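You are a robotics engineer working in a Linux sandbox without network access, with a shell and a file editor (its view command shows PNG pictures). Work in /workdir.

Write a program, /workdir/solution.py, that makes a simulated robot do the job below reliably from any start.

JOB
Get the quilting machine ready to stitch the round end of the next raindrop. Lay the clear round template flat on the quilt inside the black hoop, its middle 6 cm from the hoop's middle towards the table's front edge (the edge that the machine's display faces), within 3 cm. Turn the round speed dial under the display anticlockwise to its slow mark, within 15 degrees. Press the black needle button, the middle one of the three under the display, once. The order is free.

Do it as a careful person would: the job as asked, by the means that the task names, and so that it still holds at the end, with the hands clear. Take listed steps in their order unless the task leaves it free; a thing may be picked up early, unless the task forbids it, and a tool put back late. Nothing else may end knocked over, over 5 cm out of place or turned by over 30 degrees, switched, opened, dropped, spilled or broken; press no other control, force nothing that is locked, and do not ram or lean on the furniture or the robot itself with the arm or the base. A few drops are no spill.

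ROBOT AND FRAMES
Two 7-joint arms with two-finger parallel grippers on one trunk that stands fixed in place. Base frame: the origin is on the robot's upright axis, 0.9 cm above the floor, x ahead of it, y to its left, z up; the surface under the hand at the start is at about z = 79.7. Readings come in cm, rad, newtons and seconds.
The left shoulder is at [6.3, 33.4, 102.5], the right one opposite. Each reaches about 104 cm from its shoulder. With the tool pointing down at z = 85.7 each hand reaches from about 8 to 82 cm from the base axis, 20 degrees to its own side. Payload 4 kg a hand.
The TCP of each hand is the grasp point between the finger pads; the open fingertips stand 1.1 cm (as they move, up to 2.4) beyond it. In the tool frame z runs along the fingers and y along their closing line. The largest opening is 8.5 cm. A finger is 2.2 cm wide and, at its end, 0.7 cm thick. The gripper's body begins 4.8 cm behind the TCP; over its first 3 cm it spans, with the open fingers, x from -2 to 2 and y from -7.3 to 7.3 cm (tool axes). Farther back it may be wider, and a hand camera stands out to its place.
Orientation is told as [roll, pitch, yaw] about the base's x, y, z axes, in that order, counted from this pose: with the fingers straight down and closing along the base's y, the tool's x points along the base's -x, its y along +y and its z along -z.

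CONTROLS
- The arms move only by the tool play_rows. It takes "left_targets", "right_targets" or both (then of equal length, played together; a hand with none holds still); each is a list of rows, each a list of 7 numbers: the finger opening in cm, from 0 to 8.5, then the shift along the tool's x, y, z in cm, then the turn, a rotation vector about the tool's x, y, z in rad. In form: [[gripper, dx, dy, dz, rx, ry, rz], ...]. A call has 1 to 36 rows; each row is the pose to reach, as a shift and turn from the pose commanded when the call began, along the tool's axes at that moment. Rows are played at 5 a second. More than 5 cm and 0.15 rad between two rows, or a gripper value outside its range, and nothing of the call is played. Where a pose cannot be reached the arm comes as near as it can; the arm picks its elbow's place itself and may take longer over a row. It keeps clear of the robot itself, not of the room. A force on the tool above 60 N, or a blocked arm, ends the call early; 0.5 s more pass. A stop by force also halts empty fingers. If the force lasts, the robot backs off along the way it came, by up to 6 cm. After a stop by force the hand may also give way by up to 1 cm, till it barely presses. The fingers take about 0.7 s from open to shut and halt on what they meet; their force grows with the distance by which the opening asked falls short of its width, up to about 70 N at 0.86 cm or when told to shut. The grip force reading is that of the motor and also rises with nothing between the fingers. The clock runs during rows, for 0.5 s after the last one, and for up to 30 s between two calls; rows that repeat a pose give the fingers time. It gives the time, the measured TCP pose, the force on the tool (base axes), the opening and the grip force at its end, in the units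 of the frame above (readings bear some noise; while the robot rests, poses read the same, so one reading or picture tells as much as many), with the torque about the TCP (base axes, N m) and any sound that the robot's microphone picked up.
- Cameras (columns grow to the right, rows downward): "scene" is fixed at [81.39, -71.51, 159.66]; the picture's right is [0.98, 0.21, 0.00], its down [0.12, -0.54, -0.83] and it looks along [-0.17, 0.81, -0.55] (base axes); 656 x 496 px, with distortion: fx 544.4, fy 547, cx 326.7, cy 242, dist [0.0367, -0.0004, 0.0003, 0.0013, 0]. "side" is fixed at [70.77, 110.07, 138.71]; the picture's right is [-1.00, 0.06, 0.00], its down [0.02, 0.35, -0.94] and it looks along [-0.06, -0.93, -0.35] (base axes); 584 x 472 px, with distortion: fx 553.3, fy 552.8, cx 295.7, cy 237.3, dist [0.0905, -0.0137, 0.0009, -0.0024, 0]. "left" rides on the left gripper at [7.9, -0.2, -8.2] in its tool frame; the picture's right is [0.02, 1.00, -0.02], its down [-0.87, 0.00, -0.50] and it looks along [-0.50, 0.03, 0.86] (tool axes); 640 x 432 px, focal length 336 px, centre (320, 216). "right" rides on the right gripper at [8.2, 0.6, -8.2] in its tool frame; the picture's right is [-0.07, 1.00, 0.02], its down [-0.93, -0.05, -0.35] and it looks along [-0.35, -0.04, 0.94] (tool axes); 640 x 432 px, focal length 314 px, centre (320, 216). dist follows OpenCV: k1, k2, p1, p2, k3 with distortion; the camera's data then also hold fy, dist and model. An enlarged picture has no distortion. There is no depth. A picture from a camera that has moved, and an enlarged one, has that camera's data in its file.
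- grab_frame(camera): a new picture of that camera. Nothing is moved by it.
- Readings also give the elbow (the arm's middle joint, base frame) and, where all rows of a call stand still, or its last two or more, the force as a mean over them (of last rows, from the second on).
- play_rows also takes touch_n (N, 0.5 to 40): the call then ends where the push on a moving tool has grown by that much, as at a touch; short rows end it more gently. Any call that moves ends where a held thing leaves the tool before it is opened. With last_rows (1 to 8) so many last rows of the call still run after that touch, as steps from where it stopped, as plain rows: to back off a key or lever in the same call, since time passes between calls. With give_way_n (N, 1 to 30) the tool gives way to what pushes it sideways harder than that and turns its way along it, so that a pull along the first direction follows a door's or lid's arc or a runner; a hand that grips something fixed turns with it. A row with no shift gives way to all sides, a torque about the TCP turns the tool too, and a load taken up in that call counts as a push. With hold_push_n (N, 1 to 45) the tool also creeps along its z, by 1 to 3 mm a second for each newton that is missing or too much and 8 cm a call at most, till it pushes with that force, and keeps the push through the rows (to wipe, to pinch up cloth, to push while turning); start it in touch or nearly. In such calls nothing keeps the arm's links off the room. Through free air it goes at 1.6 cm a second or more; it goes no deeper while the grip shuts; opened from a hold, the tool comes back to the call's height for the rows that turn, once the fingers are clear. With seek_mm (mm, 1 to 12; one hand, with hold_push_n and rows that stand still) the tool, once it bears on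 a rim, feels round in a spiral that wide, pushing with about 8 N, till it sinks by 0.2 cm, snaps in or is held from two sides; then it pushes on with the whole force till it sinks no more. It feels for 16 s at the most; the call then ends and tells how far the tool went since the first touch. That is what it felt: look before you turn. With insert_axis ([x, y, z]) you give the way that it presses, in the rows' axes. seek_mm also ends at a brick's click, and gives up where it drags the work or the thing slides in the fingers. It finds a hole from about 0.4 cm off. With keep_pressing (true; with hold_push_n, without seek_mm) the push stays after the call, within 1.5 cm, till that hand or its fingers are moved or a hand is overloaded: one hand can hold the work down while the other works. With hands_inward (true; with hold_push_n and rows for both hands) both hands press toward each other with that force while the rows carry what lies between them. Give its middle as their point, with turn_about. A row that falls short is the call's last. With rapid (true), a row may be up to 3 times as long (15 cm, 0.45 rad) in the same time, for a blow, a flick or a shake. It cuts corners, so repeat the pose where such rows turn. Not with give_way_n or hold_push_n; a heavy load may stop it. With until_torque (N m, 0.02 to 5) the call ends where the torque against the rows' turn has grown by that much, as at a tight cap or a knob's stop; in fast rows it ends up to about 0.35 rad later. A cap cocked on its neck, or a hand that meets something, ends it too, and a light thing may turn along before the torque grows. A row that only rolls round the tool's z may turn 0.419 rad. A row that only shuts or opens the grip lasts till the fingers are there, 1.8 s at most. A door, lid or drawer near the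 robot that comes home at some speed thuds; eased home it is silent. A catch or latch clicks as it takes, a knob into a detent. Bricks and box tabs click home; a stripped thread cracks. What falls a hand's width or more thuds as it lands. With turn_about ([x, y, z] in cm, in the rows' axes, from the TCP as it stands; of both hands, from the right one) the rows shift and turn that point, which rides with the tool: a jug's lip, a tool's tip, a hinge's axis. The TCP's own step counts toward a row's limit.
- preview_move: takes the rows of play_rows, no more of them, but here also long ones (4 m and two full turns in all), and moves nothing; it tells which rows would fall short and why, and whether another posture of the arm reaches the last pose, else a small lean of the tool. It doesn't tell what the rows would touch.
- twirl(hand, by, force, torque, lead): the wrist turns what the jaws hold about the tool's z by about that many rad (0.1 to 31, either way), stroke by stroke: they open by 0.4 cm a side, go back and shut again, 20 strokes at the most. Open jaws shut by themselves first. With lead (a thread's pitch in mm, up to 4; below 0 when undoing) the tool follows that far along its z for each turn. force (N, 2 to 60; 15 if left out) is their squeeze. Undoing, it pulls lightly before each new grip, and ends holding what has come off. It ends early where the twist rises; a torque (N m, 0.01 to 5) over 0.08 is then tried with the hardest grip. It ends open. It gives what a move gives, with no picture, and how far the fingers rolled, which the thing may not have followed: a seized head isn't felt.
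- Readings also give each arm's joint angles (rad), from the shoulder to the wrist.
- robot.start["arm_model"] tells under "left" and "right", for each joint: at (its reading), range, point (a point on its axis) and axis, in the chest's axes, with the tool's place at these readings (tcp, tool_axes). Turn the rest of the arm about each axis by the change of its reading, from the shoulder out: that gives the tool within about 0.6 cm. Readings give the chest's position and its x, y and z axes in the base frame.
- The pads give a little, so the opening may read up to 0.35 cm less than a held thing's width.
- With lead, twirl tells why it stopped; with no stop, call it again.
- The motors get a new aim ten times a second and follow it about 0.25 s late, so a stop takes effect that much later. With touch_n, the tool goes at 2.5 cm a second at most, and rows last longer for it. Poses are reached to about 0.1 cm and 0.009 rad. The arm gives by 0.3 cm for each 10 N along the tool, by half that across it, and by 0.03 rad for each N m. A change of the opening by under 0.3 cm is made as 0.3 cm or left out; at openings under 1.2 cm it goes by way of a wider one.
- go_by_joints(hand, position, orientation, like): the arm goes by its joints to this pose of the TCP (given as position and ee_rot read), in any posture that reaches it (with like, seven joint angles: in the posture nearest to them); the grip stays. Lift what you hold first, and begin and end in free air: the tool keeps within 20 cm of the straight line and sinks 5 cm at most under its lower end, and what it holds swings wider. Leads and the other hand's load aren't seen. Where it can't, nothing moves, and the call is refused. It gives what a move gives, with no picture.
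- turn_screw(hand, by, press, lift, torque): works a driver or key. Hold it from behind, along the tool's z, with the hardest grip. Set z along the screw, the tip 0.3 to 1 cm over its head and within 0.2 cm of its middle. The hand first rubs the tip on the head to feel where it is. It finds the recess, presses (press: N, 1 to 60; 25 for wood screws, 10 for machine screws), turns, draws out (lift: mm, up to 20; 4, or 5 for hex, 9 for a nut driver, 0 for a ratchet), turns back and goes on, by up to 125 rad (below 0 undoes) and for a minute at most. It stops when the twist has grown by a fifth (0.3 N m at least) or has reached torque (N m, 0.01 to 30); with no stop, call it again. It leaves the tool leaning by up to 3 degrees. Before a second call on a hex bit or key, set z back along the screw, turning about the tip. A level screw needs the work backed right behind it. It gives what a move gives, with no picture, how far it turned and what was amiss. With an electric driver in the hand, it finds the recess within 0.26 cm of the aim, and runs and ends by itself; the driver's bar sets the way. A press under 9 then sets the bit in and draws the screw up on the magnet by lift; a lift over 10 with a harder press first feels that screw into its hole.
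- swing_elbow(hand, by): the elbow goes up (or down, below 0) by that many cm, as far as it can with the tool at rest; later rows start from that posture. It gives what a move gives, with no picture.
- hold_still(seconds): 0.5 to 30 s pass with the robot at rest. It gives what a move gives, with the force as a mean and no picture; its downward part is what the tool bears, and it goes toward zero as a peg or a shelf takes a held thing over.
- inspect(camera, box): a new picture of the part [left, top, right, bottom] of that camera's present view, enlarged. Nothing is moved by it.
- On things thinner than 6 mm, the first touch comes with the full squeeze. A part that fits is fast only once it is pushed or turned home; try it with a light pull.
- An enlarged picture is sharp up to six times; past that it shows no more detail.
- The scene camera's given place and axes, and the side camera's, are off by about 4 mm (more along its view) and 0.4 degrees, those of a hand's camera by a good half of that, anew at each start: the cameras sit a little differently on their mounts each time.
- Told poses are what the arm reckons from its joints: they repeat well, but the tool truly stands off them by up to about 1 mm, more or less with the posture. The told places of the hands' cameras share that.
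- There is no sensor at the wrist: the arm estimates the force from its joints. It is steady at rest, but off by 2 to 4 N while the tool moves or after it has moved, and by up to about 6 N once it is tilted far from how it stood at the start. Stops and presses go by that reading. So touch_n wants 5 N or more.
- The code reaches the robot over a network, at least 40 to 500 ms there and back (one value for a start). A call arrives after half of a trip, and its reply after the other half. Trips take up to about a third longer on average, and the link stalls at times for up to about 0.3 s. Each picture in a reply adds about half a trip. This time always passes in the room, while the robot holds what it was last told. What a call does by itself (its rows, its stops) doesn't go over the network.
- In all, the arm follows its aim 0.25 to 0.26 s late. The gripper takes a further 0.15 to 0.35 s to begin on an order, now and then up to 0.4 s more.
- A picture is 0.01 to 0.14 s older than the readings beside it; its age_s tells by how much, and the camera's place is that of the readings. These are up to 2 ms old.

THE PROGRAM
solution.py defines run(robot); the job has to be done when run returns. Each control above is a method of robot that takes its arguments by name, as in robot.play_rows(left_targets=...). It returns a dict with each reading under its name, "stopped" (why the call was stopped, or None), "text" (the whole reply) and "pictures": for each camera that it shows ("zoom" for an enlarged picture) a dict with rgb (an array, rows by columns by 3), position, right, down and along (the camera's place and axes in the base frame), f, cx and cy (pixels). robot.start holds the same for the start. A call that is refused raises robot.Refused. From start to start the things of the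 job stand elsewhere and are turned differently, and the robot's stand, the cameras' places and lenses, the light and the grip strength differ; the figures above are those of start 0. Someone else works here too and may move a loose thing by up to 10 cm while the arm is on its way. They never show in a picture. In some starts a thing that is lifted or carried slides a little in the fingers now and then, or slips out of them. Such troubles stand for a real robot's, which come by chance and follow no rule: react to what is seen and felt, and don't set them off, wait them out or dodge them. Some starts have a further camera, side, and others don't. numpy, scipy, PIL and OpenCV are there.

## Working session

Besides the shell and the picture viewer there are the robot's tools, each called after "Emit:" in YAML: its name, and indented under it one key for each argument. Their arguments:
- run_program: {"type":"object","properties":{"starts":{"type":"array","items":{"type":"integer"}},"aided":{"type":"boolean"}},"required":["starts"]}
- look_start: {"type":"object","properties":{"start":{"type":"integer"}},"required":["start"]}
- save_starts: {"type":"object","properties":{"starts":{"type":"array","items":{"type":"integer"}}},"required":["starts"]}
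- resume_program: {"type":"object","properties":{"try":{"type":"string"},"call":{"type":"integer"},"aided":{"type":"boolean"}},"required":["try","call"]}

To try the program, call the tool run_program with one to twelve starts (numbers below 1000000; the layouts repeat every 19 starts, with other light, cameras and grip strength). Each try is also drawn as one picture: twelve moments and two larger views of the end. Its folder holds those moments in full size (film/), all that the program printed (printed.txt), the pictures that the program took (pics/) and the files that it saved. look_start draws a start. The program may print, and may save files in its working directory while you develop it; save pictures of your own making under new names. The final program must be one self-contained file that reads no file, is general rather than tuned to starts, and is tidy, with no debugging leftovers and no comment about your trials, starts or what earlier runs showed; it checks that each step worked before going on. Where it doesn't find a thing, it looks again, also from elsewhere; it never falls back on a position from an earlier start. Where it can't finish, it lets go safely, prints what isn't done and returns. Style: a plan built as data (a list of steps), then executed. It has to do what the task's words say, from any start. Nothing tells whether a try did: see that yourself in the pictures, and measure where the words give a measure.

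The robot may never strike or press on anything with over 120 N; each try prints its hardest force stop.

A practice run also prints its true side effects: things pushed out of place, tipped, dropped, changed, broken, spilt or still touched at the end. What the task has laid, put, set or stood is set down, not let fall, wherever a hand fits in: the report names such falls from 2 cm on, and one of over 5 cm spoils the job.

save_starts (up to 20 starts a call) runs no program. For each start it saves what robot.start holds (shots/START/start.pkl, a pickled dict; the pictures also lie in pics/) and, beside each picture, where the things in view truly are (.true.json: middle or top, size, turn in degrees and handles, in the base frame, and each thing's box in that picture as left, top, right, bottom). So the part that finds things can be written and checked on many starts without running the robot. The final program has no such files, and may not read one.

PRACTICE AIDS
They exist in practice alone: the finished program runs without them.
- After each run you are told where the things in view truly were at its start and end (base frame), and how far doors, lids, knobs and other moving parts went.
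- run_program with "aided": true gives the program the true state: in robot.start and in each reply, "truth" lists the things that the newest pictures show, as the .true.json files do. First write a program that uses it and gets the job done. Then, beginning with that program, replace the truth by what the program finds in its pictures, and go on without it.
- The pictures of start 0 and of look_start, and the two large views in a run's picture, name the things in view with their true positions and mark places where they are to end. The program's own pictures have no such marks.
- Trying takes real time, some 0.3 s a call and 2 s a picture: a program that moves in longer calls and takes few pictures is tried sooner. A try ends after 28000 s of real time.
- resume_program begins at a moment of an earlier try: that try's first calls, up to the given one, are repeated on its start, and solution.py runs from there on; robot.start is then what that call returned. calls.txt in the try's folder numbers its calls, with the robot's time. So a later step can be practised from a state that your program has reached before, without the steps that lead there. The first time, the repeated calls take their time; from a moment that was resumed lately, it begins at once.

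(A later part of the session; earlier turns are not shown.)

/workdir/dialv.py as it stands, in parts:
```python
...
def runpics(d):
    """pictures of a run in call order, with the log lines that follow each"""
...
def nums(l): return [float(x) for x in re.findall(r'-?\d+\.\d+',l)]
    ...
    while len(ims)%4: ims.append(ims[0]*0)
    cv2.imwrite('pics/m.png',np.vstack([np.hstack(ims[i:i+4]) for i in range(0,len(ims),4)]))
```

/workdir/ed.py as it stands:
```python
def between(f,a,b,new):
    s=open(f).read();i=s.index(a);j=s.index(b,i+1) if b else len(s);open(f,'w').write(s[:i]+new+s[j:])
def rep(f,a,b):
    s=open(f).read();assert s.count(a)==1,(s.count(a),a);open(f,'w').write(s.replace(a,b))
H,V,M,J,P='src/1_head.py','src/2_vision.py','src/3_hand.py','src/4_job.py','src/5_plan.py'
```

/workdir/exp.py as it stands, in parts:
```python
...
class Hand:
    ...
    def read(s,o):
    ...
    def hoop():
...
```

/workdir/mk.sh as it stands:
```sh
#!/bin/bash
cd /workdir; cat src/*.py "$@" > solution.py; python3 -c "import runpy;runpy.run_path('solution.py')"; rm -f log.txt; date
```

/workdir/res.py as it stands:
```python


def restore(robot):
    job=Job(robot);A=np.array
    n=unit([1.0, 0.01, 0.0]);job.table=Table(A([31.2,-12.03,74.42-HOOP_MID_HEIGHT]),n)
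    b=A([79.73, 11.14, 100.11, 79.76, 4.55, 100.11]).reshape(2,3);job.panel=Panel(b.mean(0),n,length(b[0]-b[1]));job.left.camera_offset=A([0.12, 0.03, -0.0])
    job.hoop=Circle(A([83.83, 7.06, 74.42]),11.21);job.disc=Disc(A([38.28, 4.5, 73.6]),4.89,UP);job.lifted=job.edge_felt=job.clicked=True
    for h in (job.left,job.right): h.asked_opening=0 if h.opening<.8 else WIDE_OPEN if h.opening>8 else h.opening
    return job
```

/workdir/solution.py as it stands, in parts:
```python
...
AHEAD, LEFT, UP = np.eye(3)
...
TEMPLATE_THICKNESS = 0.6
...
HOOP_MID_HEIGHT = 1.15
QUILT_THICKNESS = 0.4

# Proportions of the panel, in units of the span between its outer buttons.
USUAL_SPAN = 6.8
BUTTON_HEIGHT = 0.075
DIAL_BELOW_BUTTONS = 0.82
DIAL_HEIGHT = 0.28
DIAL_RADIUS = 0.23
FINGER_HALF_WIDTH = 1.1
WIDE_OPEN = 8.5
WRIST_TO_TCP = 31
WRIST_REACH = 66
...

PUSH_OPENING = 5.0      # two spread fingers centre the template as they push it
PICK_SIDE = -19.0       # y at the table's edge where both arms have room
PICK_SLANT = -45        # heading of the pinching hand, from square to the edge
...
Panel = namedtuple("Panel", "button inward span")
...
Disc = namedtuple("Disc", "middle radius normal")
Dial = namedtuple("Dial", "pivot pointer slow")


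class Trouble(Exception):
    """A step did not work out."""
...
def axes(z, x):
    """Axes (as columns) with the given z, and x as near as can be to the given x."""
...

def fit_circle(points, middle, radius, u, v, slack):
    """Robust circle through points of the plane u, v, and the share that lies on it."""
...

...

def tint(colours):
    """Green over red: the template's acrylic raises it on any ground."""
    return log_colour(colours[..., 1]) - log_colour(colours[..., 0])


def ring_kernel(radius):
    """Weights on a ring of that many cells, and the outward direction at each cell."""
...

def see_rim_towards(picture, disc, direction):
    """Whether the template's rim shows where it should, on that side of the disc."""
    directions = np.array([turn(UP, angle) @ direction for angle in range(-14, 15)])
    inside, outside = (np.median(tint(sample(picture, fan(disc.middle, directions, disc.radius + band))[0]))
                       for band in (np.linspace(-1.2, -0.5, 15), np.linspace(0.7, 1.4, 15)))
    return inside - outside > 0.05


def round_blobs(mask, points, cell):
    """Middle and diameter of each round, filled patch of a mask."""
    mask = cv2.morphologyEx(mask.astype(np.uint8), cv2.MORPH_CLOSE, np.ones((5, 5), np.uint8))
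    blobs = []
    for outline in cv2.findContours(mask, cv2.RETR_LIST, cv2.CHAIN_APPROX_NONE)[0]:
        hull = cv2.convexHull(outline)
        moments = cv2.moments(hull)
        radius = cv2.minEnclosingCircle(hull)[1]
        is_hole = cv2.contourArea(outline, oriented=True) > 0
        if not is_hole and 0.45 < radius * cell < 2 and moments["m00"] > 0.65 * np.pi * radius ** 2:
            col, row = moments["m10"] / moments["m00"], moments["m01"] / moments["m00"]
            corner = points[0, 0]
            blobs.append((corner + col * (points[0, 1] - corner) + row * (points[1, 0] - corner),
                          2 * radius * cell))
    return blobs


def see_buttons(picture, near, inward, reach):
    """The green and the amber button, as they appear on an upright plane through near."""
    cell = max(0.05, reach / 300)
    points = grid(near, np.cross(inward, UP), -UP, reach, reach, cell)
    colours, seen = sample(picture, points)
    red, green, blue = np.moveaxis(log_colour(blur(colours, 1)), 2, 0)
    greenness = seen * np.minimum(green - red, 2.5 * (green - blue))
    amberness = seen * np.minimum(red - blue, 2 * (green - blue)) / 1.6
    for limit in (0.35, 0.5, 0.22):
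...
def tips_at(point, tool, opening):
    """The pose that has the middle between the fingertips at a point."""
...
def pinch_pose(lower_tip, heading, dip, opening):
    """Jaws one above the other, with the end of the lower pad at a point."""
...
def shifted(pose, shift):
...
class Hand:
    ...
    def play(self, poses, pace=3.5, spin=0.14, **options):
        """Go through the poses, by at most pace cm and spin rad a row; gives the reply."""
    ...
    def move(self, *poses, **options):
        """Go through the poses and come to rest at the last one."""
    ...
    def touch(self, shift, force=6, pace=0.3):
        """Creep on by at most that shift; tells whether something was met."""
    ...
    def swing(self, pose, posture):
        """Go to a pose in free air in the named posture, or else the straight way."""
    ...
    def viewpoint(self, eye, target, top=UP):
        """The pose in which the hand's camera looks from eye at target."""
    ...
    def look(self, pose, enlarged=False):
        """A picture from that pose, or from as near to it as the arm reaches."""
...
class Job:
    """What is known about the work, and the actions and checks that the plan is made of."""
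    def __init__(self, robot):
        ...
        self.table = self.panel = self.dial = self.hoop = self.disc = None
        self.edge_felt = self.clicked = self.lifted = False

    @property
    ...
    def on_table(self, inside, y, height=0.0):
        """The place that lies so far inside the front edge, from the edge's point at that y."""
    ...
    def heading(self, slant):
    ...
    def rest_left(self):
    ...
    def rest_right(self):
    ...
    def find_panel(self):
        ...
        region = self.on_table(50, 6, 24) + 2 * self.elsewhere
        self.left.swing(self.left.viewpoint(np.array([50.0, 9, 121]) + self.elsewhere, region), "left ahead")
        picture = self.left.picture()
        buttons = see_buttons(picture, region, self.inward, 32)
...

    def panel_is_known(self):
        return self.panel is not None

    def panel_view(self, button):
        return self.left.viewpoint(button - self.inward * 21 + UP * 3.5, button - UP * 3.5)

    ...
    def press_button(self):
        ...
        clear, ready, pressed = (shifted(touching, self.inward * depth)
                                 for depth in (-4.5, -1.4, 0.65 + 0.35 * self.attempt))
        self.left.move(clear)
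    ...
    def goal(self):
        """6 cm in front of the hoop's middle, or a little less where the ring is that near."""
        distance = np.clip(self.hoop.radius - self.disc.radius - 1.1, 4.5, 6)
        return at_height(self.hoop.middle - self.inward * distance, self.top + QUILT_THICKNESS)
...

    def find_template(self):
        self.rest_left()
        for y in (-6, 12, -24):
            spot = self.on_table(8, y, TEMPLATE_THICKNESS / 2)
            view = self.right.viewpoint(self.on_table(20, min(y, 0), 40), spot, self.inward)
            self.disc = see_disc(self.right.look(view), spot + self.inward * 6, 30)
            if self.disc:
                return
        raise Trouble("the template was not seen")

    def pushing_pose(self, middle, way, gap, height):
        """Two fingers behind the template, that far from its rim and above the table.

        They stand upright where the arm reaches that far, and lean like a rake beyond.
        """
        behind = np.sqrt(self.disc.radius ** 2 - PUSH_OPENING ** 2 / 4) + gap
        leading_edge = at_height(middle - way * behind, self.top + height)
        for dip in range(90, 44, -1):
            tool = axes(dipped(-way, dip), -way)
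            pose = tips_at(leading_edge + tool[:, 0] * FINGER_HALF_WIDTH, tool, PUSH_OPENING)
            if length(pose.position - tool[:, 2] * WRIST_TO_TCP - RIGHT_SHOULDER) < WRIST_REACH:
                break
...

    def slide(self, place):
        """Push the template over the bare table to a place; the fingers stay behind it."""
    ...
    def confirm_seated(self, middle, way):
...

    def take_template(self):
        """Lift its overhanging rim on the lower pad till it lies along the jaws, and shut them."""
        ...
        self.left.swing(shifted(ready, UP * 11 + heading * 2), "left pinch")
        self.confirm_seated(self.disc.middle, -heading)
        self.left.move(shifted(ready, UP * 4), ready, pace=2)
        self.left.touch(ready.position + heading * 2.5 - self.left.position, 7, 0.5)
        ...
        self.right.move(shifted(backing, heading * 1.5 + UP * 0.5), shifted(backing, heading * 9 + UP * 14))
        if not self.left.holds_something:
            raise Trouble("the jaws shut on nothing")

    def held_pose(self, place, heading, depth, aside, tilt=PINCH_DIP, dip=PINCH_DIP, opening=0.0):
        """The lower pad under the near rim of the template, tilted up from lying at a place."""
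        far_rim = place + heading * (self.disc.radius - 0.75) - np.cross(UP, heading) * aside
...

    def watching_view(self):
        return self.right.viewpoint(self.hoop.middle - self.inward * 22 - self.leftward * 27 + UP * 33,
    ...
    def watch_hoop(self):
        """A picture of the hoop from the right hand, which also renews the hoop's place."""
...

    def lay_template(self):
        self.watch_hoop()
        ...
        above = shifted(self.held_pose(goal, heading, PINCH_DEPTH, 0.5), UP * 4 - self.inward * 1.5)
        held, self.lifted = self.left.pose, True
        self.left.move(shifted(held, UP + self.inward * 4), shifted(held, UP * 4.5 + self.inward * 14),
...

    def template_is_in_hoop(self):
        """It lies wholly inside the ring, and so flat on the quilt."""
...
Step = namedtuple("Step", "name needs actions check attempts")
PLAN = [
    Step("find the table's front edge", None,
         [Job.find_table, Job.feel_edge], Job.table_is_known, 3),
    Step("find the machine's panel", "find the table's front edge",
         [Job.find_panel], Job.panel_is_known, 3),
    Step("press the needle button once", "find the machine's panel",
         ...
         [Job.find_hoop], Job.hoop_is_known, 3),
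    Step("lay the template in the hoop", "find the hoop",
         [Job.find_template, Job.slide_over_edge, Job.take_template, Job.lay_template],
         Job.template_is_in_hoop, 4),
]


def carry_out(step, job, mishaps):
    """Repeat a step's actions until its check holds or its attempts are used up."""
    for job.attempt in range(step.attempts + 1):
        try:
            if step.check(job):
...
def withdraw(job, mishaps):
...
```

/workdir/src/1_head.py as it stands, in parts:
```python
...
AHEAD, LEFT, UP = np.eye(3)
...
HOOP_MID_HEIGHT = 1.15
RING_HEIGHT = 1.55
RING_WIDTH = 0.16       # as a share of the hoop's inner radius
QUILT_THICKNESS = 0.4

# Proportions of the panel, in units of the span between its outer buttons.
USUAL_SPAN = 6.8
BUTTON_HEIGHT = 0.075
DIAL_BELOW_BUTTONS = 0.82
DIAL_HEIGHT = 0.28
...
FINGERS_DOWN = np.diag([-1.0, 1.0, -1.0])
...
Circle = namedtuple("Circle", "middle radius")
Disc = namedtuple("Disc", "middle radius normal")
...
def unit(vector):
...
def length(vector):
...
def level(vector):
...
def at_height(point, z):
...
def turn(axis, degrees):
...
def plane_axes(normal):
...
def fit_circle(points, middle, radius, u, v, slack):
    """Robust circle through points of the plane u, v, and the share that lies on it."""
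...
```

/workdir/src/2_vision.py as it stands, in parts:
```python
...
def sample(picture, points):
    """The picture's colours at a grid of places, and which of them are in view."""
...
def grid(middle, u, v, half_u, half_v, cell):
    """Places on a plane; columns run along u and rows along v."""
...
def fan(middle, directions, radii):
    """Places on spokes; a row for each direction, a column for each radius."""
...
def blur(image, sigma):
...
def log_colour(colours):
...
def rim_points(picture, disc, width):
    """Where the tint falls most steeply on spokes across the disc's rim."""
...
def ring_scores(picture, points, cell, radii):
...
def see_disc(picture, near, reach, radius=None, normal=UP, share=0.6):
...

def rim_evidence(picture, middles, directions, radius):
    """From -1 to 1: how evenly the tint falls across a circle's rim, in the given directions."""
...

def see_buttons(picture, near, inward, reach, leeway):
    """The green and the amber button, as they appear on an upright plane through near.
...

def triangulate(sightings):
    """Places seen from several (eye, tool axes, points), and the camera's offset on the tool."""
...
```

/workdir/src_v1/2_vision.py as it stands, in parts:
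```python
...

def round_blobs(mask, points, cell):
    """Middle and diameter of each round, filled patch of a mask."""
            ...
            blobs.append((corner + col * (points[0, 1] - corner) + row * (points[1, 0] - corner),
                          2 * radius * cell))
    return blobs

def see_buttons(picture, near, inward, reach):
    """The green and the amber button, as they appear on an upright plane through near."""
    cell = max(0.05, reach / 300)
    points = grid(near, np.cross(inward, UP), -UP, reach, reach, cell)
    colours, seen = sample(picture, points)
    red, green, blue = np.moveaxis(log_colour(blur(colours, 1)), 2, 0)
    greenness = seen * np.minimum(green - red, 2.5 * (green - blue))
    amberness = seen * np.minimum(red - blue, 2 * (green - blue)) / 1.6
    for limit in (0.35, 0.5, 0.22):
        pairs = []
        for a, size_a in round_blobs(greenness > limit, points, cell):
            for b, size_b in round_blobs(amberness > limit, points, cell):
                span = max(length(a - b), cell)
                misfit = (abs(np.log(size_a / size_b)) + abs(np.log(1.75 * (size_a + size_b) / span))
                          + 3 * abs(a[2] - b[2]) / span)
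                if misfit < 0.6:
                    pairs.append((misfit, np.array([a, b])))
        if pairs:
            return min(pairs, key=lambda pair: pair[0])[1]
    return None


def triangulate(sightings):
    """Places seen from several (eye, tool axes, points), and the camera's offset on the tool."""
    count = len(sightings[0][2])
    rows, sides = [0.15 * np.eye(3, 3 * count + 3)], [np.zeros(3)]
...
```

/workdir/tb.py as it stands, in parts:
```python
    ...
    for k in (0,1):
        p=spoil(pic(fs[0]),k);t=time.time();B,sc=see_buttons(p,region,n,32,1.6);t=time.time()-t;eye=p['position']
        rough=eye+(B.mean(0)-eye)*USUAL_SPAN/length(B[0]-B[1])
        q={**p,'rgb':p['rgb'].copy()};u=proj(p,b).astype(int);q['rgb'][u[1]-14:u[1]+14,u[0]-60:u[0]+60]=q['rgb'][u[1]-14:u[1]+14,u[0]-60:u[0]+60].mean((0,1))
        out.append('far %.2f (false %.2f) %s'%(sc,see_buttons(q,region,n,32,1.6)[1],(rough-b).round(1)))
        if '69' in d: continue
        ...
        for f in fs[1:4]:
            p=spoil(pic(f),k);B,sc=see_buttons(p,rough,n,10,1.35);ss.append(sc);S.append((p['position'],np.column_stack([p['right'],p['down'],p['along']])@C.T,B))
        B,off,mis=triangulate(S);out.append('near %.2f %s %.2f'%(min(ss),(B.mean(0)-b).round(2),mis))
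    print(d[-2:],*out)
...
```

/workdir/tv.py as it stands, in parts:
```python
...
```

```bash
cd /workdir && cat > /tmp/e.py <<'EOF'
from ed import *
old=open('src_v1/2_vision.py').read()
rb=old[old.index('def round_blobs'):old.index('def see_buttons')]
between(V,'def see_buttons','def triangulate',rb+'''def see_buttons(picture, near, inward, reach):
    """The green and the amber button, as they appear on an upright plane through near.

    They are the level pair of round spots that shows at the most levels of colour.
    """
    cell = max(0.04, reach / 300)
    points = grid(near, np.cross(inward, UP), -UP, reach, reach, cell)
    colours, seen = sample(picture, points)
    red, green, blue = np.moveaxis(log_colour(blur(colours, 1)), 2, 0)
    greens, ambers = ([blob for limit in np.arange(-0.15, 0.9, 0.05)
                       for blob in round_blobs(seen & (likeness > limit), points, cell)]
                      for likeness in (np.minimum(green - red, 2.5 * (green - blue)),
                                       np.minimum(red - blue, 2 * (green - blue)) / 1.6))

    def misfit(a, size_a, b, size_b):
        span = max(length(a - b), cell)
        return np.abs(np.log(np.array([size_a, size_b]) / (BUTTON_WIDTH * span))).sum() + 3 * abs(a[2] - b[2]) / span

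    pairs = np.array([[a[0], b[0]] for a in greens for b in ambers if misfit(*a, *b) < 0.55]).reshape(-1, 6)
    groups = [pairs[np.abs(pairs - pair).max(1) < 0.4] for pair in pairs]
    largest = max(groups, key=len, default=[])
    return (np.median(largest, 0).reshape(2, 3) if len(largest) > 0 else None), len(largest)


''')
rep(H,'BUTTON_HEIGHT = 0.075\n','BUTTON_WIDTH = 0.29\nBUTTON_HEIGHT = 0.075\n')
EOF
python3 -c "exec(open('/tmp/e.py').read())"; sed -i 's/,32,1.6)/,32)/g; s/,10,1.35)/,10)/' tb.py; sed -i 's/B,off,mis=triangulate(S)/B,off,mis=triangulate([s for s in S if s[2] is not None])/; s/%.2f (false %.2f)/%d (false %d)/; s/near %.2f/near %d/' tb.py; python3 tb.py
```

```text
39 far 88 (false 0) [ 1.4 -0.2 -0.7] near 170 [ 0.22 -0.12 -0.09] 0.02 far 54 (false 0) [ 1.1 -0.2 -0.5] near 80 [ 0.19 -0.12 -0.1 ] 0.03
40 far 44 (false 0) [ 1.6  0.5 -1.2] near 88 [ 0.11 -0.02  0.01] 0.03 far 4 (false 0) [ 2.3  0.5 -1.7] near 32 [ 0.14 -0.02  0.01] 0.03
45 far 143 (false 0) [-0.6  0.6  0.4] near 255 [ 0.18  0.09 -0.07] 0.03 far 64 (false 0) [-0.7  0.6  0.5] near 115 [ 0.16  0.09 -0.07] 0.03
52 far 168 (false 0) [-1.2 -0.7  0.6] near 255 [ 0.61 -0.15  0.09] 0.03 far 65 (false 0) [-1.3 -0.7  0.6] near 96 [ 0.66 -0.15  0.08] 0.03
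54 far 156 (false 0) [ 0.1 -0.1 -0.2] near 270 [ 0.33 -0.01 -0.  ] 0.03 far 52 (false 0) [ 0.3 -0.2 -0.3] near 113 [ 0.32 -0.01 -0.01] 0.03
56 far 86 (false 0) [ 2.8  0.5 -1.8] near 206 [0.09 0.05 0.05] 0.02 far 43 (false 0) [ 3.2  0.6 -2. ] near 67 [0.12 0.05 0.05] 0.02
57 far 166 (false 0) [-1.7 -0.3  0.8] near 266 [ 0.52 -0.07  0.03] 0.04 far 77 (false 0) [-1.5 -0.3  0.8] near 145 [ 0.55 -0.08  0.02] 0.04
60 far 225 (false 0) [ 2.2  0.2 -1. ] near 380 [ 0.43  0.04 -0.1 ] 0.02 far 126 (false 0) [ 2.2  0.2 -1. ] near 126 [ 0.4   0.03 -0.1 ] 0.02
62 far 154 (false 0) [-1.6  0.2  0.5] near 251 [ 0.21 -0.18 -0.  ] 0.04 far 84 (false 0) [-1.6  0.3  0.5] near 113 [ 0.29 -0.19  0.  ] 0.04
63 far 200 (false 0) [ 1.1 -0.  -0.8] near 238 [ 0.14 -0.05  0.  ] 0.02 far 63 (false 0) [ 0.9 -0.  -0.7] near 134 [ 0.16 -0.05  0.01] 0.02
65 far 143 (false 0) [-0.5  0.1  0.7] near 180 [0.63 0.06 0.04] 0.05 far 88 (false 0) [-0.6  0.1  0.8] near 53 [0.64 0.06 0.02] 0.05
66 far 147 (false 0) [ 2. -0. -1.] near 208 [ 0.25 -0.02 -0.04] 0.03 far 47 (false 0) [ 2. -0. -1.] near 68 [ 0.24 -0.02 -0.05] 0.03
67 far 340 (false 0) [-0.3 -0.1  0.2] near 420 [ 0.24  0.07 -0.05] 0.02 far 224 (false 0) [-0.4 -0.1  0.2] near 241 [ 0.24  0.07 -0.05] 0.02
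68 far 196 (false 0) [-1.1 -0.2  0.3] near 320 [ 0.02 -0.16 -0.36] 0.02 far 130 (false 0) [-1.  -0.2  0.3] near 141 [-0.03 -0.16 -0.37] 0.02Traceback (most recent call last):
  File "/workdir/tb.py", line 14, in <module>
    rough=eye+(B.mean(0)-eye)*USUAL_SPAN/length(B[0]-B[1])
               ^^^^^^
AttributeError: 'NoneType' object has no attribute 'mean'
```

```bash
cd /workdir && cat > /tmp/t.py <<'EOF'
from dialv import *
d='runs/010_start69';ims=[]
n=unit([1,.07,0]);b=np.array([76.8,10.2,95.1])
for f in [f for f,l,r in runpics(d) if 'left' in l]:
    p=pic(f);print(see_buttons(p,b,n,32))
    pts=grid(b,np.cross(n,UP),-UP,7,4,.04);c=sample(p,pts)[0]
    red,green,blue=np.moveaxis(log_colour(blur(c,2.5)),2,0)
    G=np.minimum(green - red, 2.5 * (green - blue));A=np.minimum(red - blue, 2 * (green - blue)) / 1.6
    print(G[70:135:4,96].round(2),A[70:135:4,254].round(2))
    g=lambda m:np.repeat(((m+.3)*255).clip(0,255)[...,None],3,2)
    ims.append(np.hstack([(c*2).clip(0,255)[...,::-1],g(G),g(A)]))
cv2.imwrite('pics/m.png',np.vstack(ims))
EOF
python3 -c "exec(open('/tmp/t.py').read())"
```

```text
(array([[76.58, 13.32, 95.46],
       [77.02,  7.12, 95.41]]), 41)
[ 0.41  0.45  0.41  0.32  0.1  -0.06 -0.13 -0.14 -0.1  -0.    0.17  0.24  0.14 -0.03 -0.1  -0.1  -0.08] [ 0.76  0.92  0.83  0.84  0.82  0.66  0.44  0.37  0.53  0.74  0.77  0.65  0.48  0.23  0.05  0.01 -0.02]
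(array([[76.58, 13.32, 95.43],
       [77.02,  7.1 , 95.38]]), 55)
[ 0.43  0.49  0.43  0.34  0.09 -0.08 -0.13 -0.14 -0.1  -0.01  0.16  0.24  0.14 -0.01 -0.09 -0.12 -0.11] [ 0.69  0.82  0.77  0.81  0.82  0.7   0.49  0.36  0.46  0.69  0.77  0.67  0.49  0.2   0.03 -0.02 -0.03]
(array([[76.58, 13.36, 95.48],
       [77.01,  7.18, 95.47]]), 43)
[ 0.46  0.44  0.39  0.21 -0.03 -0.13 -0.15 -0.12 -0.05  0.09  0.23  0.22  0.08 -0.04 -0.08 -0.1  -0.1 ] [ 0.81  0.8   0.81  0.87  0.82  0.63  0.4   0.38  0.57  0.77  0.73  0.59  0.38  0.13 -0.02 -0.05 -0.04][ WARN:0@0.517] global loadsave.cpp:1063 imwrite_ Unsupported depth image for selected encoder is fallbacked to CV_8U.
```

View /workdir/pics/m.png

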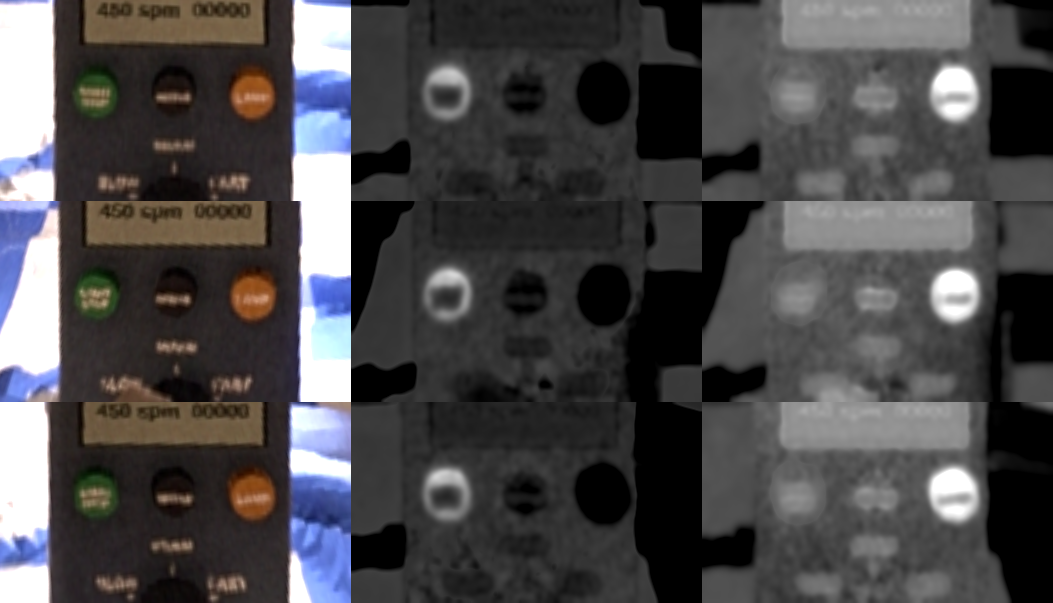

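```bash
cd /workdir && cat > /tmp/e.py <<'EOF'
from ed import *
rep(V,'''                          2 * radius * cell))''','''                          2 * np.sqrt(moments["m00"] / np.pi) * cell))''')
rep(V,'np.arange(-0.15, 0.9, 0.05)','np.arange(-0.3, 1.0, 0.05)')
EOF
python3 -c "exec(open('/tmp/e.py').read())"; python3 tb.py | sed 's/\[[^]]*\]//g' | tr '\n' '|'; cat > ts.py <<'EOF'
from dialv import *
good=[];bad=[]
for d in sorted(glob.glob('runs/009*')+glob.glob('runs/010*')):
    R=None
    for f,l,r in runpics(d):
        for x in r:
            if 'see_disc (' in x and '0.0, 0.0, 1.0' in x: R=nums(x)[3];z=nums(x)[2]
        if r and 'see_rim' in r[0]:
            p=pic(f);p0=pic(d+'/pics/000_right.png');C=FINGERS_DOWN.T@np.column_stack([p0['right'],p0['down'],p0['along']]);tool=np.column_stack([p['right'],p['down'],p['along']])@C.T
            back=unit(level(tool[:,0]))
            if 'False' in r[0] and '65' not in d: continue
            c=at_height(nums(l)[:3],z)
            good.append((round(float(see_rim_towards(p,Disc(c,R,UP),back)),2),d[-2:],l.split()[0]))
            for s in (-3,-1.8,1.8,3,5): bad.append((round(float(see_rim_towards(p,Disc(c+back*s,R,UP),back)),2),d[-2:],l.split()[0],s))
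print();print(sorted(good)[:12]);print(sorted(bad)[-12:])
for d in sorted(glob.glob('runs/01[2-5]*')):
    for f,l,r in runpics(d)[-3:]:
        pass
    t=nums([l for l in open(d+'/log.txt') if ' pic ' in l][-1])
    for f in sorted(glob.glob(d+'/pics/*right.png'))[-3:]:
        p=pic(f);h=see_hoop(p,np.array([84,7.3,74.4])) or Circle(np.array([84,7.3,74.4]),11.2);t0=time.time()
        c=see_disc_by_hoop(p,h,73.67,4.75);t0=time.time()-t0
        D=see_disc(p,np.array([60,0,73.55]),30,4.75,share=.5)
        print(d[5:8],t,[(round(float(s),2),(x.middle-t).round(1).tolist()) for s,x in c],D and (D.middle-t).round(1),round(t0,1))
EOF
python3 ts.py
```

```text
39 far 90 (false 0)  near 176  0.02 far 54 (false 0)  near 90  0.03|40 far 50 (false 0)  near 88  0.03 far 20 (false 0)  near 35  0.03|45 far 143 (false 0)  near 270  0.03 far 64 (false 0)  near 120  0.03|52 far 168 (false 0)  near 255  0.03 far 66 (false 0)  near 88  0.03|54 far 156 (false 0)  near 270  0.03 far 59 (false 0)  near 117  0.03|56 far 90 (false 0)  near 221  0.02 far 70 (false 0)  near 88  0.02|57 far 168 (false 0)  near 272  0.04 far 77 (false 0)  near 163  0.04|60 far 225 (false 0)  near 399  0.02 far 129 (false 0)  near 126  0.03|62 far 154 (false 0)  near 252  0.04 far 84 (false 0)  near 120  0.04|63 far 216 (false 0)  near 266  0.02 far 75 (false 0)  near 144  0.02|65 far 143 (false 0)  near 180  0.05 far 91 (false 0)  near 77  0.05|66 far 154 (false 0)  near 208  0.03 far 50 (false 0)  near 70  0.03|67 far 420 (false 0)  near 552  0.02 far 240 (false 0)  near 253  0.02|68 far 196 (false 0)  near 320  0.02 far 169 (false 0)  near 144  0.02|
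[(0.11, '65', '#86'), (0.62, '65', '#100'), (0.78, '67', '#65'), (0.83, '39', '#47'), (0.84, '67', '#67'), (0.85, '67', '#70'), (0.85, '74', '#56'), (0.87, '52', '#55'), (0.87, '54', '#53'), (0.88, '52', '#57'), (0.88, '52', '#60'), (0.88, '54', '#55')]
[(0.54, '56', '#76', 1.8), (0.54, '74', '#49', 1.8), (0.55, '62', '#58', 1.8), (0.55, '63', '#60', 1.8), (0.55, '68', '#60', 1.8), (0.57, '67', '#67', 3), (0.61, '65', '#49', 3), (0.63, '57', '#49', 1.8), (0.63, '65', '#49', 1.8), (0.69, '39', '#47', 1.8), (0.71, '54', '#43', 1.8), (0.82, '63', '#48', 1.8)]
012 [65.2, -2.0, 74.0] [(0.79, [-0.0, 0.4, -0.3]), (0.43, [10.2, -6.1, 0.4])] [-0.   0.4 -0.5] 0.4
012 [65.2, -2.0, 74.0] [(0.83, [-0.1, -0.1, -0.3]), (0.42, [9.4, -6.1, 0.4])] [ 0.1 -0.  -0.5] 0.3
012 [65.2, -2.0, 74.0] [(0.76, [-0.4, 0.0, -0.3]), (0.46, [15.1, -7.0, 0.5])] [-0.3 -0.1 -0.5] 0.3
013 [67.1, 2.0, 74.0] [(0.8, [0.1, 0.4, -0.3]), (0.78, [-0.2, -0.1, 0.4])] [ 0.   0.5 -0.5] 0.3
013 [67.1, 2.0, 74.0] [(0.88, [0.0, 0.1, -0.3]), (0.87, [-0.2, -0.1, 0.4])] [ 0.1  0.1 -0.5] 0.3
013 [67.1, 2.0, 74.0] [(0.83, [-0.3, 0.0, -0.3]), (0.8, [-0.3, 0.0, 0.4])] [-0.3  0.  -0.5] 0.3
014 [70.6, 3.8, 75.0] [(0.6, [4.1, -13.2, -1.3]), (0.72, [-0.2, 0.3, -0.1])] None 0.3
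014 [70.6, 3.8, 75.0] [(0.63, [4.3, -13.4, -1.3]), (0.75, [0.1, 0.1, -0.1])] None 0.3
014 [70.6, 3.8, 75.0] [(0.53, [4.7, -13.3, -1.3]), (0.78, [-0.0, -0.1, -0.1])] None 0.3
015 [77.2, 5.7, 74.7] [(0.85, [0.4, 0.4, -1.0]), (0.82, [0.2, -0.3, -0.2])] None 0.3
015 [77.2, 5.7, 74.7] [(0.82, [0.4, 0.4, -1.0]), (0.78, [0.2, -0.1, -0.2])] None 0.3
015 [77.2, 5.7, 74.7] [(0.83, [0.6, 0.0, -1.0]), (0.89, [0.3, 0.0, -0.3])] [ 0.   0.2 -1.2] 0.3Traceback (most recent call last):
  File "/workdir/tb.py", line 14, in <module>
    rough=eye+(B.mean(0)-eye)*USUAL_SPAN/length(B[0]-B[1])
               ^^^^^^
AttributeError: 'NoneType' object has no attribute 'mean'
```

```bash
cd /workdir && cat > /tmp/t.py <<'EOF'
import dialv
from dialv import *
d='runs/010_start69'
txt=open(d+'/log.txt').read().split('\n');tb=nums([l for l in txt if 'see_table (' in l][-1]);print(tb)
for w in (0,.3,.55,1):
  for sc in (.05,.1):
    def re_(picture, middles, directions, radius):
        (inside, seen), (outside, _) = (sample(picture, middles[:, None] + directions * (radius + step)) for step in (-0.25, 0.35))
        t=lambda c: log_colour(c)@np.array([-1,1+w,-w],np.float32)
        return np.mean(seen * np.tanh((t(inside) - t(outside)) / sc), axis=1)
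    dialv.rim_evidence=re_;tr=[];fa=[]
    for d in sorted(glob.glob('runs/01[2-5]*')):
        for f in sorted(glob.glob(d+'/pics/*right.png'))[-3:]:
            p=pic(f);h=see_hoop(p,np.array([84,7.3,74.4])) or Circle(np.array([84,7.3,74.4]),11.2)
            tr.append(max(s for s,x in see_disc_by_hoop(p,h,73.9,4.75)))
    t2=[]
    for d in sorted(glob.glob('runs/010*')):
        if '69' in d: continue
        hs=[(f,nums(r[0]),r) for f,l,r in runpics(d) if r and 'see_hoop (' in r[0] and 'right' in l];R=nums(hs[-1][2][1])[3]
        for (f,h,r),o in ((hs[0],fa),(hs[-1],t2)):
            o.append(max(s for s,x in see_disc_by_hoop(pic(f),Circle(np.array(h[:3]),h[3]),h[2]-.45,R)))
    print(w,sc,np.sort(tr)[:4],np.sort(t2)[:4],np.sort(fa)[-4:])
EOF
python3 -c "exec(open('/tmp/t.py').read())"
```

```text
[31.81, -12.29, 69.4, 1.0, 0.07, 0.0]
0 0.05 [0.74 0.77 0.78 0.82] [0.73 0.76 0.79 0.82] [0.68 0.7  0.75 0.76]
0 0.1 [0.55 0.55 0.58 0.59] [0.53 0.56 0.58 0.59] [0.6  0.6  0.61 0.68]
0.3 0.05 [0.84 0.85 0.86 0.87] [0.81 0.85 0.88 0.89] [0.6  0.6  0.62 0.66]
0.3 0.1 [0.63 0.65 0.66 0.66] [0.53 0.59 0.65 0.66] [0.43 0.49 0.53 0.56]
0.55 0.05 [0.83 0.84 0.84 0.87] [0.85 0.87 0.9  0.9 ] [0.48 0.48 0.51 0.57]
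0.55 0.1 [0.64 0.65 0.66 0.69] [0.58 0.65 0.7  0.71] [0.36 0.37 0.38 0.46]
1 0.05 [0.72 0.75 0.76 0.87] [0.86 0.86 0.88 0.88] [0.61 0.67 0.67 0.68]
1 0.1 [0.59 0.63 0.65 0.66] [0.65 0.71 0.73 0.75] [0.46 0.52 0.53 0.56]
```

```bash
cd /workdir && cat > /tmp/t.py <<'EOF'
import dialv
from dialv import *
cases=[];rims=[]
for d in sorted(glob.glob('runs/009*')+glob.glob('runs/010*')):
    p0=pic(d+'/pics/000_right.png');C=FINGERS_DOWN.T@np.column_stack([p0['right'],p0['down'],p0['along']])
    for f,l,r in runpics(d):
        for x in r:
            if 'see_disc (' in x:
                v=nums(x);kind='quilt' if 'hoop' in r[0] else 'wood' if v[6]==1 else 'held';cases.append((kind,pic(f),Disc(np.array(v[:3]),v[3],unit(v[4:7]))))
                if kind=='wood': R,z=v[3],v[2]
        if r and 'see_rim' in r[0] and not ('False' in r[0] and '65' not in d):
            p=pic(f);tool=np.column_stack([p['right'],p['down'],p['along']])@C.T;p['rgb']=blur(p['rgb'],2)
            rims.append((p,at_height(nums(l)[:3],z),R,unit(level(tool[:,0]))))
for w in (0,.3,.55):
    dialv.tint=t=lambda c: log_colour(c)@np.array([-1,1+w,-w],np.float32)
    out={}
    for kind,p,D in cases:
        u,v=plane_axes(D.normal);s=ring_scores(p,grid(D.middle,u,v,7,7,.16),.16,[D.radius,D.radius+.15]).max()
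        rim=rim_points(p,D,.8);c,fit=fit_circle(rim,D.middle,D.radius,u,v,.14);out.setdefault(kind,[]).append((s,fit*len(rim)/120))
    print(w,{k:np.sort(v,0)[:3].T.round(2).tolist() for k,v in out.items()})
    def step(p,c,R,b):
        dirs=np.array([turn(UP,a)@b for a in range(-15,16)]);pr=t(sample(p,fan(c,dirs,R+np.arange(-1,1.11,.1)))[0])
        return np.median(pr[:,:-8]-pr[:,8:],0).max()
    print('  ',np.sort([step(*r) for r in rims])[:8],[np.sort([step(p,c+b*s,R,b) for p,c,R,b in rims])[-3:].round(3).tolist() for s in (-3,2,3,5)])
EOF
python3 -c "exec(open('/tmp/t.py').read())" | sed 's/0000[0-9]*//g; s/9999[0-9]*/9/g'
```

```text
0 {'wood': [[0.61, 0.64, 0.65], [0.72, 0.81, 0.91]], 'held': [[0.36, 0.41, 0.43], [0.68, 0.68, 0.7]], 'quilt': [[0.5, 0.55, 0.55], [0.76, 0.78, 0.8]]}
   [0.02 0.07 0.07 0.07 0.08 0.08 0.08 0.08] [[0.0189, 0.0379, 0.075], [0.0549, 0.07, 0.078], [0.0529, 0.057, 0.074], [0.061, 0.061, 0.063]]
0.3 {'wood': [[0.62, 0.62, 0.64], [0.72, 0.81, 0.91]], 'held': [[0.48, 0.49, 0.52], [0.69, 0.72, 0.75]], 'quilt': [[0.56, 0.59, 0.61], [0.78, 0.82, 0.84]]}
   [0.03 0.06 0.07 0.08 0.08 0.08 0.08 0.08] [[0.028, 0.0309, 0.034], [0.043, 0.0489, 0.0619], [0.0439, 0.0439, 0.048], [0.0359, 0.037, 0.0489]]
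0.55 {'wood': [[0.55, 0.56, 0.57], [0.69, 0.71, 0.81]], 'held': [[0.54, 0.56, 0.57], [0.68, 0.73, 0.73]], 'quilt': [[0.59, 0.62, 0.63], [0.78, 0.83, 0.84]]}
   [0.06 0.06 0.07 0.08 0.08 0.08 0.08 0.08] [[0.052, 0.052, 0.0649], [0.041, 0.041, 0.052], [0.0359, 0.0419, 0.052], [0.035, 0.035, 0.039]]
```

```bash
cd /workdir && cat > /tmp/e.py <<'EOF'
from ed import *
between(V,'def tint(','def ring_kernel','''def tint(colours):
    """Green over red and blue: the template's acrylic raises it on any ground."""
    return log_colour(colours) @ np.float32([-1, 1.4, -0.4])


''')
between(V,'def rim_evidence','def round_blobs','''def see_rim_towards(picture, disc, direction):
    """Whether the template's rim shows about where it should, on that side of the disc."""
    directions = np.array([turn(UP, angle) @ direction for angle in range(-15, 16)])
    points = fan(disc.middle, directions, disc.radius + np.arange(-1, 1.11, 0.1))
    tints = tint(sample({**picture, "rgb": blur(picture["rgb"], 2)}, points)[0])
    return np.median(tints[:, :-8] - tints[:, 8:], 0).max() > 0.052


def see_disc_by_hoop(picture, hoop, floor, radius):
    """The template in or near the hoop, lying flat or leaning on its ring, or None."""
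    smooth = {**picture, "rgb": blur(picture["rgb"], 1)}
    places = grid(at_height(hoop.middle, floor) + 0.1 * AHEAD, AHEAD, LEFT, 21, 21, 0.25).reshape(-1, 3)
    outward = level(places - hoop.middle)
    distance = np.linalg.norm(outward, axis=1, keepdims=True)
    to_ring = np.sign(hoop.radius * (1 + RING_WIDTH / 2) - distance) * outward / distance
    gap = ring_gap(hoop, places)[:, None] - radius
    angles = np.linspace(0, 2 * np.pi, 60, endpoint=False)[:, None]
    flat, leaning = np.zeros_like(gap), np.arctan(RING_HEIGHT * hoop.radius / (gap + 2 * radius))
    best, disc = 0.68, None
    for tilt, possible in ((flat, gap > -0.6), (leaning, gap < 0)):
        middles = places + UP * radius * np.sin(tilt)
        uphill, across = to_ring * np.cos(tilt) + UP * np.sin(tilt), np.cross(UP, to_ring)
        directions = uphill[:, None] * np.cos(angles) + across[:, None] * np.sin(angles)
        inside, outside = (tint(sample(smooth, middles[:, None] + directions * (radius + step))[0])
                           for step in (-0.25, 0.35))
        scores = np.tanh((inside - outside) / 0.05).mean(1) * possible[:, 0]
        index = scores.argmax()
        if scores[index] > best:
            best, disc = scores[index], Disc(middles[index], radius, np.cross(uphill[index], across[index]))
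    return disc


''')
rep(V,'''    return (np.median(largest, 0).reshape(2, 3) if len(largest) > 0 else None), len(largest)''','''    return np.median(largest, 0).reshape(2, 3) if len(largest) >= 3 else None''')
rep(V,'''        return np.abs(np.log(np.array([size_a, size_b]) / (BUTTON_WIDTH * span))).sum() + 3 * abs(a[2] - b[2]) / span
''','''        sizes = np.array([size_a, size_b]) / (BUTTON_WIDTH * span)
        return np.abs(np.log(sizes)).sum() + 3 * abs(a[2] - b[2]) / span
''')
rep(V,'''    pairs = np.array([[a[0], b[0]] for a in greens for b in ambers if misfit(*a, *b) < 0.55]).reshape(-1, 6)
''','''    pairs = np.array([[*a[0], *b[0]] for a in greens for b in ambers if misfit(*a, *b) < 0.55])
''')
rep(H,'''RING_HEIGHT = 1.55
RING_WIDTH = 0.16       # as a share of the hoop's inner radius
QUILT_THICKNESS = 0.4
''','''QUILT_THICKNESS = 0.4
GOAL_DISTANCE = 6.0

# Proportions of the hoop's ring, in units of its inner radius.
RING_WIDTH = 0.16
RING_HEIGHT = 0.138
''')
rep(H,'''Dial = namedtuple("Dial", "pivot pointer slow")
''','''Dial = namedtuple("Dial", "pivot pointer slow")
Leg = namedtuple("Leg", "way distance is_last")
''')
rep(H,'''def fit_circle(''','''def ring_gap(hoop, places):
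    """Level distance from the hoop's ring, on either side of it; below 0 over the ring."""
    distance = np.linalg.norm(level(places - hoop.middle), axis=-1)
    return np.maximum(hoop.radius - distance, distance - hoop.radius * (1 + RING_WIDTH))


def fit_circle(''')
rep(J,'''        self.edge_felt = self.clicked = self.lifted = False
''','''        self.edge_felt = self.panel_felt = self.clicked = self.lifted = self.ring_swept = False
''')
rep(J,'''        self.left.swing(self.left.viewpoint(np.array([50.0, 9, 121]) + self.elsewhere, region), "left ahead")
''','''        eye = np.array([50, 9, self.top + 41 - 2 * self.attempt]) + self.elsewhere
        self.left.swing(self.left.viewpoint(eye, region), "left ahead")
''')
between(J,'    def panel_is_known','    def panel_view','''    def feel_panel(self):
        """Touch the bare panel beside the dial, to put right how far off it was seen."""
        button, _, span = self.panel
        spot = button + span * (0.55 * self.leftward - 0.65 * UP + BUTTON_HEIGHT * self.inward)
        clear = tips_at(spot - self.inward * 5.5, axes(self.inward, UP), 0)
        self.left.move(clear)
        self.left.move(shifted(clear, self.inward * 3.5), pace=1)
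        met_panel = self.left.touch(self.inward * 4)
        error = (self.left.tips - spot) @ self.inward
        self.left.move(clear)
        if not met_panel or abs(error) > 1.3:
            raise Trouble("the panel was not felt where it was seen")
        self.panel = Panel(button + self.inward * error, self.inward, span * (1 + error / PANEL_VIEW_RANGE))
        self.panel_felt = True

    def panel_is_known(self):
        return self.panel_felt

''')
rep(J,'button - self.inward * 21 + UP * 3.5','button - self.inward * PANEL_VIEW_RANGE + UP * 3.5')
rep(H,'PUSH_OPENING = 5.0 ','PANEL_VIEW_RANGE = 21\nLONGEST_PUSH = 24\nPUSH_OPENING = 5.0 ')
rep(J,'0.65 + 0.35 * self.attempt','0.6 + 0.35 * self.attempt')
rep(J,'- 1.1, 4.5, 6)','- 1.1, 4.5, GOAL_DISTANCE)')
between(J,'    def find_template','    def pushing_pose','''    def find_template(self):
        self.rest_left()
        for inside, y in ((9, -6), (30, 0), (9, 12), (9, -24), (30, -20)):
            spot = self.on_table(inside, y, TEMPLATE_THICKNESS / 2)
            view = self.right.viewpoint(self.on_table(20, min(y, 0), 40), spot, self.inward)
            disc = see_disc(self.right.look(view), spot + self.inward * 4, 28)
            if disc:
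                self.disc = disc
                return
        raise Trouble("the template was not seen")

    def free_template(self):
        """If it lies close outside the hoop, make room for two fingers between the two."""
        if ring_gap(self.hoop, self.disc.middle) < self.disc.radius + 3.5:
            self.rest_right()
            self.nudge(self.free_way(turn(UP, 30) @ unit(level(self.disc.middle - self.hoop.middle))), 6)
            self.find_template()
            if ring_gap(self.hoop, self.disc.middle) < self.disc.radius + 3:
                raise Trouble("the template lies too close outside the hoop")

''')
between(J,'    def slide(self','    def take_template','''    def next_leg(self):
        """The next push; the last one runs against the heading of the coming pinch."""
        outward = -self.heading(PICK_SLANT)
        to_edge = level(self.on_table(0.36 * self.disc.radius, PICK_SIDE) - self.disc.middle)
        distance = (to_edge @ self.inward) / (outward @ self.inward)
        if length(to_edge - outward * distance) < 2.5 and distance < 12:
            return Leg(outward, max(distance, 0), True)
        to_go = length(to_edge - outward * 5)
        return Leg(unit(to_edge - outward * 5), to_go / np.ceil(to_go / LONGEST_PUSH), False)

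    def sight_template(self):
        """Look down on the template from over where it should be; gives the picture."""
        over = self.pushing_pose(self.disc.middle, self.next_leg().way, -5, 0)
        picture = self.right.look(shifted(over, -over.axes[:, 2] * 13))
        disc = see_disc(picture, self.disc.middle, 13, self.disc.radius)
        if disc is None:
            raise Trouble("the template is no longer where it was seen")
        self.disc = disc
        return picture

    def slide(self, way, distance, picture):
        """Push the template along; tells whether it stayed in front of the fingers."""
        middle = self.disc.middle
        self.right.move(self.pushing_pose(middle, way, 1.3, 4), self.pushing_pose(middle, way, 1.3, 1.6))
        if not self.right.touch(-UP * 3.5):
            raise Trouble("the table top was not felt")
        top = (self.right.tips - self.right.axes[:, 0] * FINGER_HALF_WIDTH)[2]
        self.table = self.table._replace(edge=at_height(self.table.edge, top))
        self.disc = see_disc(picture, at_height(middle, top + TEMPLATE_THICKNESS / 2), 2) or self.disc
        start = min(1.2, distance)
        self.right.move(shifted(self.right.pose, UP * 0.2),
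                        self.pushing_pose(middle + way * start, way, 0, 0.18), pace=0.5)
        if not self.is_seated(middle + way * start, way):
            return False
        for gone in np.linspace(start, distance, int(distance / 9) + 2)[1:]:
            self.right.move(self.pushing_pose(middle + way * gone, way, 0, 0.18), pace=1 if distance > 12 else 0.5)
        return self.is_seated(middle + way * distance, way)

    def is_seated(self, middle, way):
        self.disc = self.disc._replace(middle=at_height(middle, self.top + TEMPLATE_THICKNESS / 2))
        return see_rim_towards(self.right.picture(), self.disc, -way)

    def slide_over_edge(self):
        """Bring it to overhang the edge, with the right fingers left standing behind it."""
        for _ in range(9):
            picture = self.sight_template()
            leg = self.next_leg()
            if self.slide(leg.way, leg.distance, picture) and leg.is_last:
                return
            self.right.move(shifted(self.right.pose, UP * 3 - leg.way), pace=1.5)
        raise Trouble("the template does not stay in front of the pushing fingers")

''')
rep(J,'''        self.confirm_seated(self.disc.middle, -heading)
''','''        if not self.is_seated(self.disc.middle, -heading):
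            raise Trouble("the template no longer lies at the table's edge")
''')
rep(J,'''            raise Trouble("the jaws shut on nothing")
''','''            raise Trouble("the jaws shut on nothing")
        self.lifted = True
        self.left.move(shifted(self.left.pose, UP * 0.8 + self.inward * 5), pace=1.5)
''')
between(J,'        held, self.lifted =','        if not self.left.holds_something:\n            raise Trouble("the template slipped','''        self.left.move(shifted(self.left.pose, UP * 3.7 + self.inward * 9), above, pace=2.5)
''')
between(J,'    def template_is_in_hoop',None,'''    def template_is_at_hoop(self):
        """It lies inside the hoop, or well up on its ring."""
        if not self.lifted:
            return False
        floor = self.top + QUILT_THICKNESS + TEMPLATE_THICKNESS / 2
        for shift in (0, 6):
            picture = self.watch_hoop(shift)
            disc = see_disc_by_hoop(picture, self.hoop, floor, self.disc.radius)
            if disc:
                self.disc = disc
                return self.from_middle(disc.middle) < self.hoop.radius * (1 + RING_WIDTH) + disc.radius - 2
        return False

    # The template in the hoop

    def from_middle(self, place):
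        return length(level(place - self.hoop.middle))

    def may_rest_on_ring(self):
        return ring_gap(self.hoop, self.disc.middle) - self.disc.radius < (-0.6 if self.ring_swept else 0.3)

    def free_way(self, wanted):
        """The direction nearest to the wanted one with room for a fingertip behind the template."""
        for angle in sorted(range(-70, 71, 5), key=abs):
            way = turn(UP, angle) @ wanted
            spots = self.disc.middle - np.outer(self.disc.radius + np.array([0.3, 1.8]), way)
            by_needle = length(level(spots[1] - self.hoop.middle - self.inward * 2.5)) < 7
            if ring_gap(self.hoop, spots).min() > FINGERTIP_ROOM and not by_needle:
                return way
        raise Trouble("there is no room for a fingertip behind the template")

    def nudge(self, way, distance):
        """Push the template a short way with the shut left fingers, which step over the ring."""
        slant = np.clip(np.degrees(np.arctan2(way @ self.leftward, way @ self.inward)), -70, 25)
        tool = pinch_pose(self.disc.middle, self.heading(slant), 52, 0).axes
        path = []
        for gone in np.arange(-1.5, distance, 0.25):
            spot = self.disc.middle + way * (gone - self.disc.radius - 0.3)
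            step = RING_HEIGHT * self.hoop.radius + 0.1 if ring_gap(self.hoop, spot) < FINGERTIP_ROOM else 0
            path.append(tips_at(at_height(spot, self.top + QUILT_THICKNESS + 0.5 + step), tool, 0))
        self.left.move(self.nudging_rest(), shifted(path[0], -tool[:, 2] * 10), shifted(path[0], UP * 3))
        if not self.left.touch(-UP * 3, 8, 0.5):
            self.left.play(path, 0.5, touch_n=8)
        self.ring_swept = self.from_middle(self.left.tips) < self.hoop.radius
        self.left.move(shifted(self.left.pose, UP - way), shifted(self.left.pose, UP - tool[:, 2] * 9),
                       self.nudging_rest(), pace=2)

    def nudging_rest(self):
        place = self.hoop.middle - self.inward * 19 + self.leftward * 10 + UP * 11
        return pinch_pose(place, self.heading(PICK_SLANT), 52, 0)

    def nudge_template(self):
        """Push it off the ring, or else towards its goal."""
        if self.may_rest_on_ring():
            way = unit(level(self.hoop.middle - self.inward * 2 - self.disc.middle))
            distance = self.from_middle(self.disc.middle) + self.disc.radius - self.hoop.radius + 1.2
        else:
            to_goal = level(self.goal() - self.disc.middle)
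            way = self.free_way(unit(to_goal))
            distance = way @ to_goal
        self.nudge(way, min(distance, 5))

    def template_is_in_place(self):
        if not self.template_is_at_hoop():
            raise Trouble("the template is no longer seen in the hoop")
        miss = self.from_middle(self.disc.middle + self.inward * GOAL_DISTANCE)
        return miss < 2.3 and not self.may_rest_on_ring()


''')
between(J,'    def watching_view','    def lay_template','''    def watch_hoop(self, shift=0):
        """A picture of the hoop from the right hand, which also renews the hoop's place."""
        eye = self.hoop.middle - self.inward * (22 + shift) - self.leftward * (27 - shift) + UP * 33
        picture = self.right.look(self.right.viewpoint(eye, self.hoop.middle - self.inward * 10))
        self.hoop = see_hoop(picture, at_height(self.hoop.middle, self.top + HOOP_MID_HEIGHT)) or self.hoop
        return picture

''')
rep(H,'WIDE_OPEN = 8.5\n','FINGERTIP_ROOM = 1.6\nWIDE_OPEN = 8.5\n')
rep(P,'[Job.find_panel]','[Job.find_panel, Job.feel_panel]')
between(P,'    Step("lay the template',']\n\n\ndef carry_out','''    Step("lay the template in the hoop", "find the hoop",
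         [Job.find_template, Job.free_template, Job.slide_over_edge, Job.take_template, Job.lay_template],
         Job.template_is_at_hoop, 6),
    Step("get the template flat on its place", "lay the template in the hoop",
         [Job.nudge_template], Job.template_is_in_place, 6),
''')
EOF
python3 -c "exec(open('/tmp/e.py').read())"; ./mk.sh devlog.py; cat > e2.py <<'EOF'
def run(robot):
    job=restore(robot);mishaps=(Trouble, robot.Refused)
    for step in PLAN[-2:]:
        if not carry_out(step,job,mishaps): print('Not done',step.name);break
    withdraw(job,mishaps)
EOF
cat src/*.py res.py e2.py devlog.py > solution.py; tail -n2 runs/01[2-5]*/calls.txt
```

```text
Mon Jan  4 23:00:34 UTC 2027
==> runs/012_start63/calls.txt <==
80 161.4 s go_by_joints
81 162.5 s play_rows

==> runs/013_start63/calls.txt <==
80 161.8 s go_by_joints
81 163.3 s play_rows

==> runs/014_start63/calls.txt <==
77 154.5 s grab_frame
78 158.2 s go_by_joints

==> runs/015_start63/calls.txt <==
77 154.8 s grab_frame
78 158.6 s go_by_joints
```

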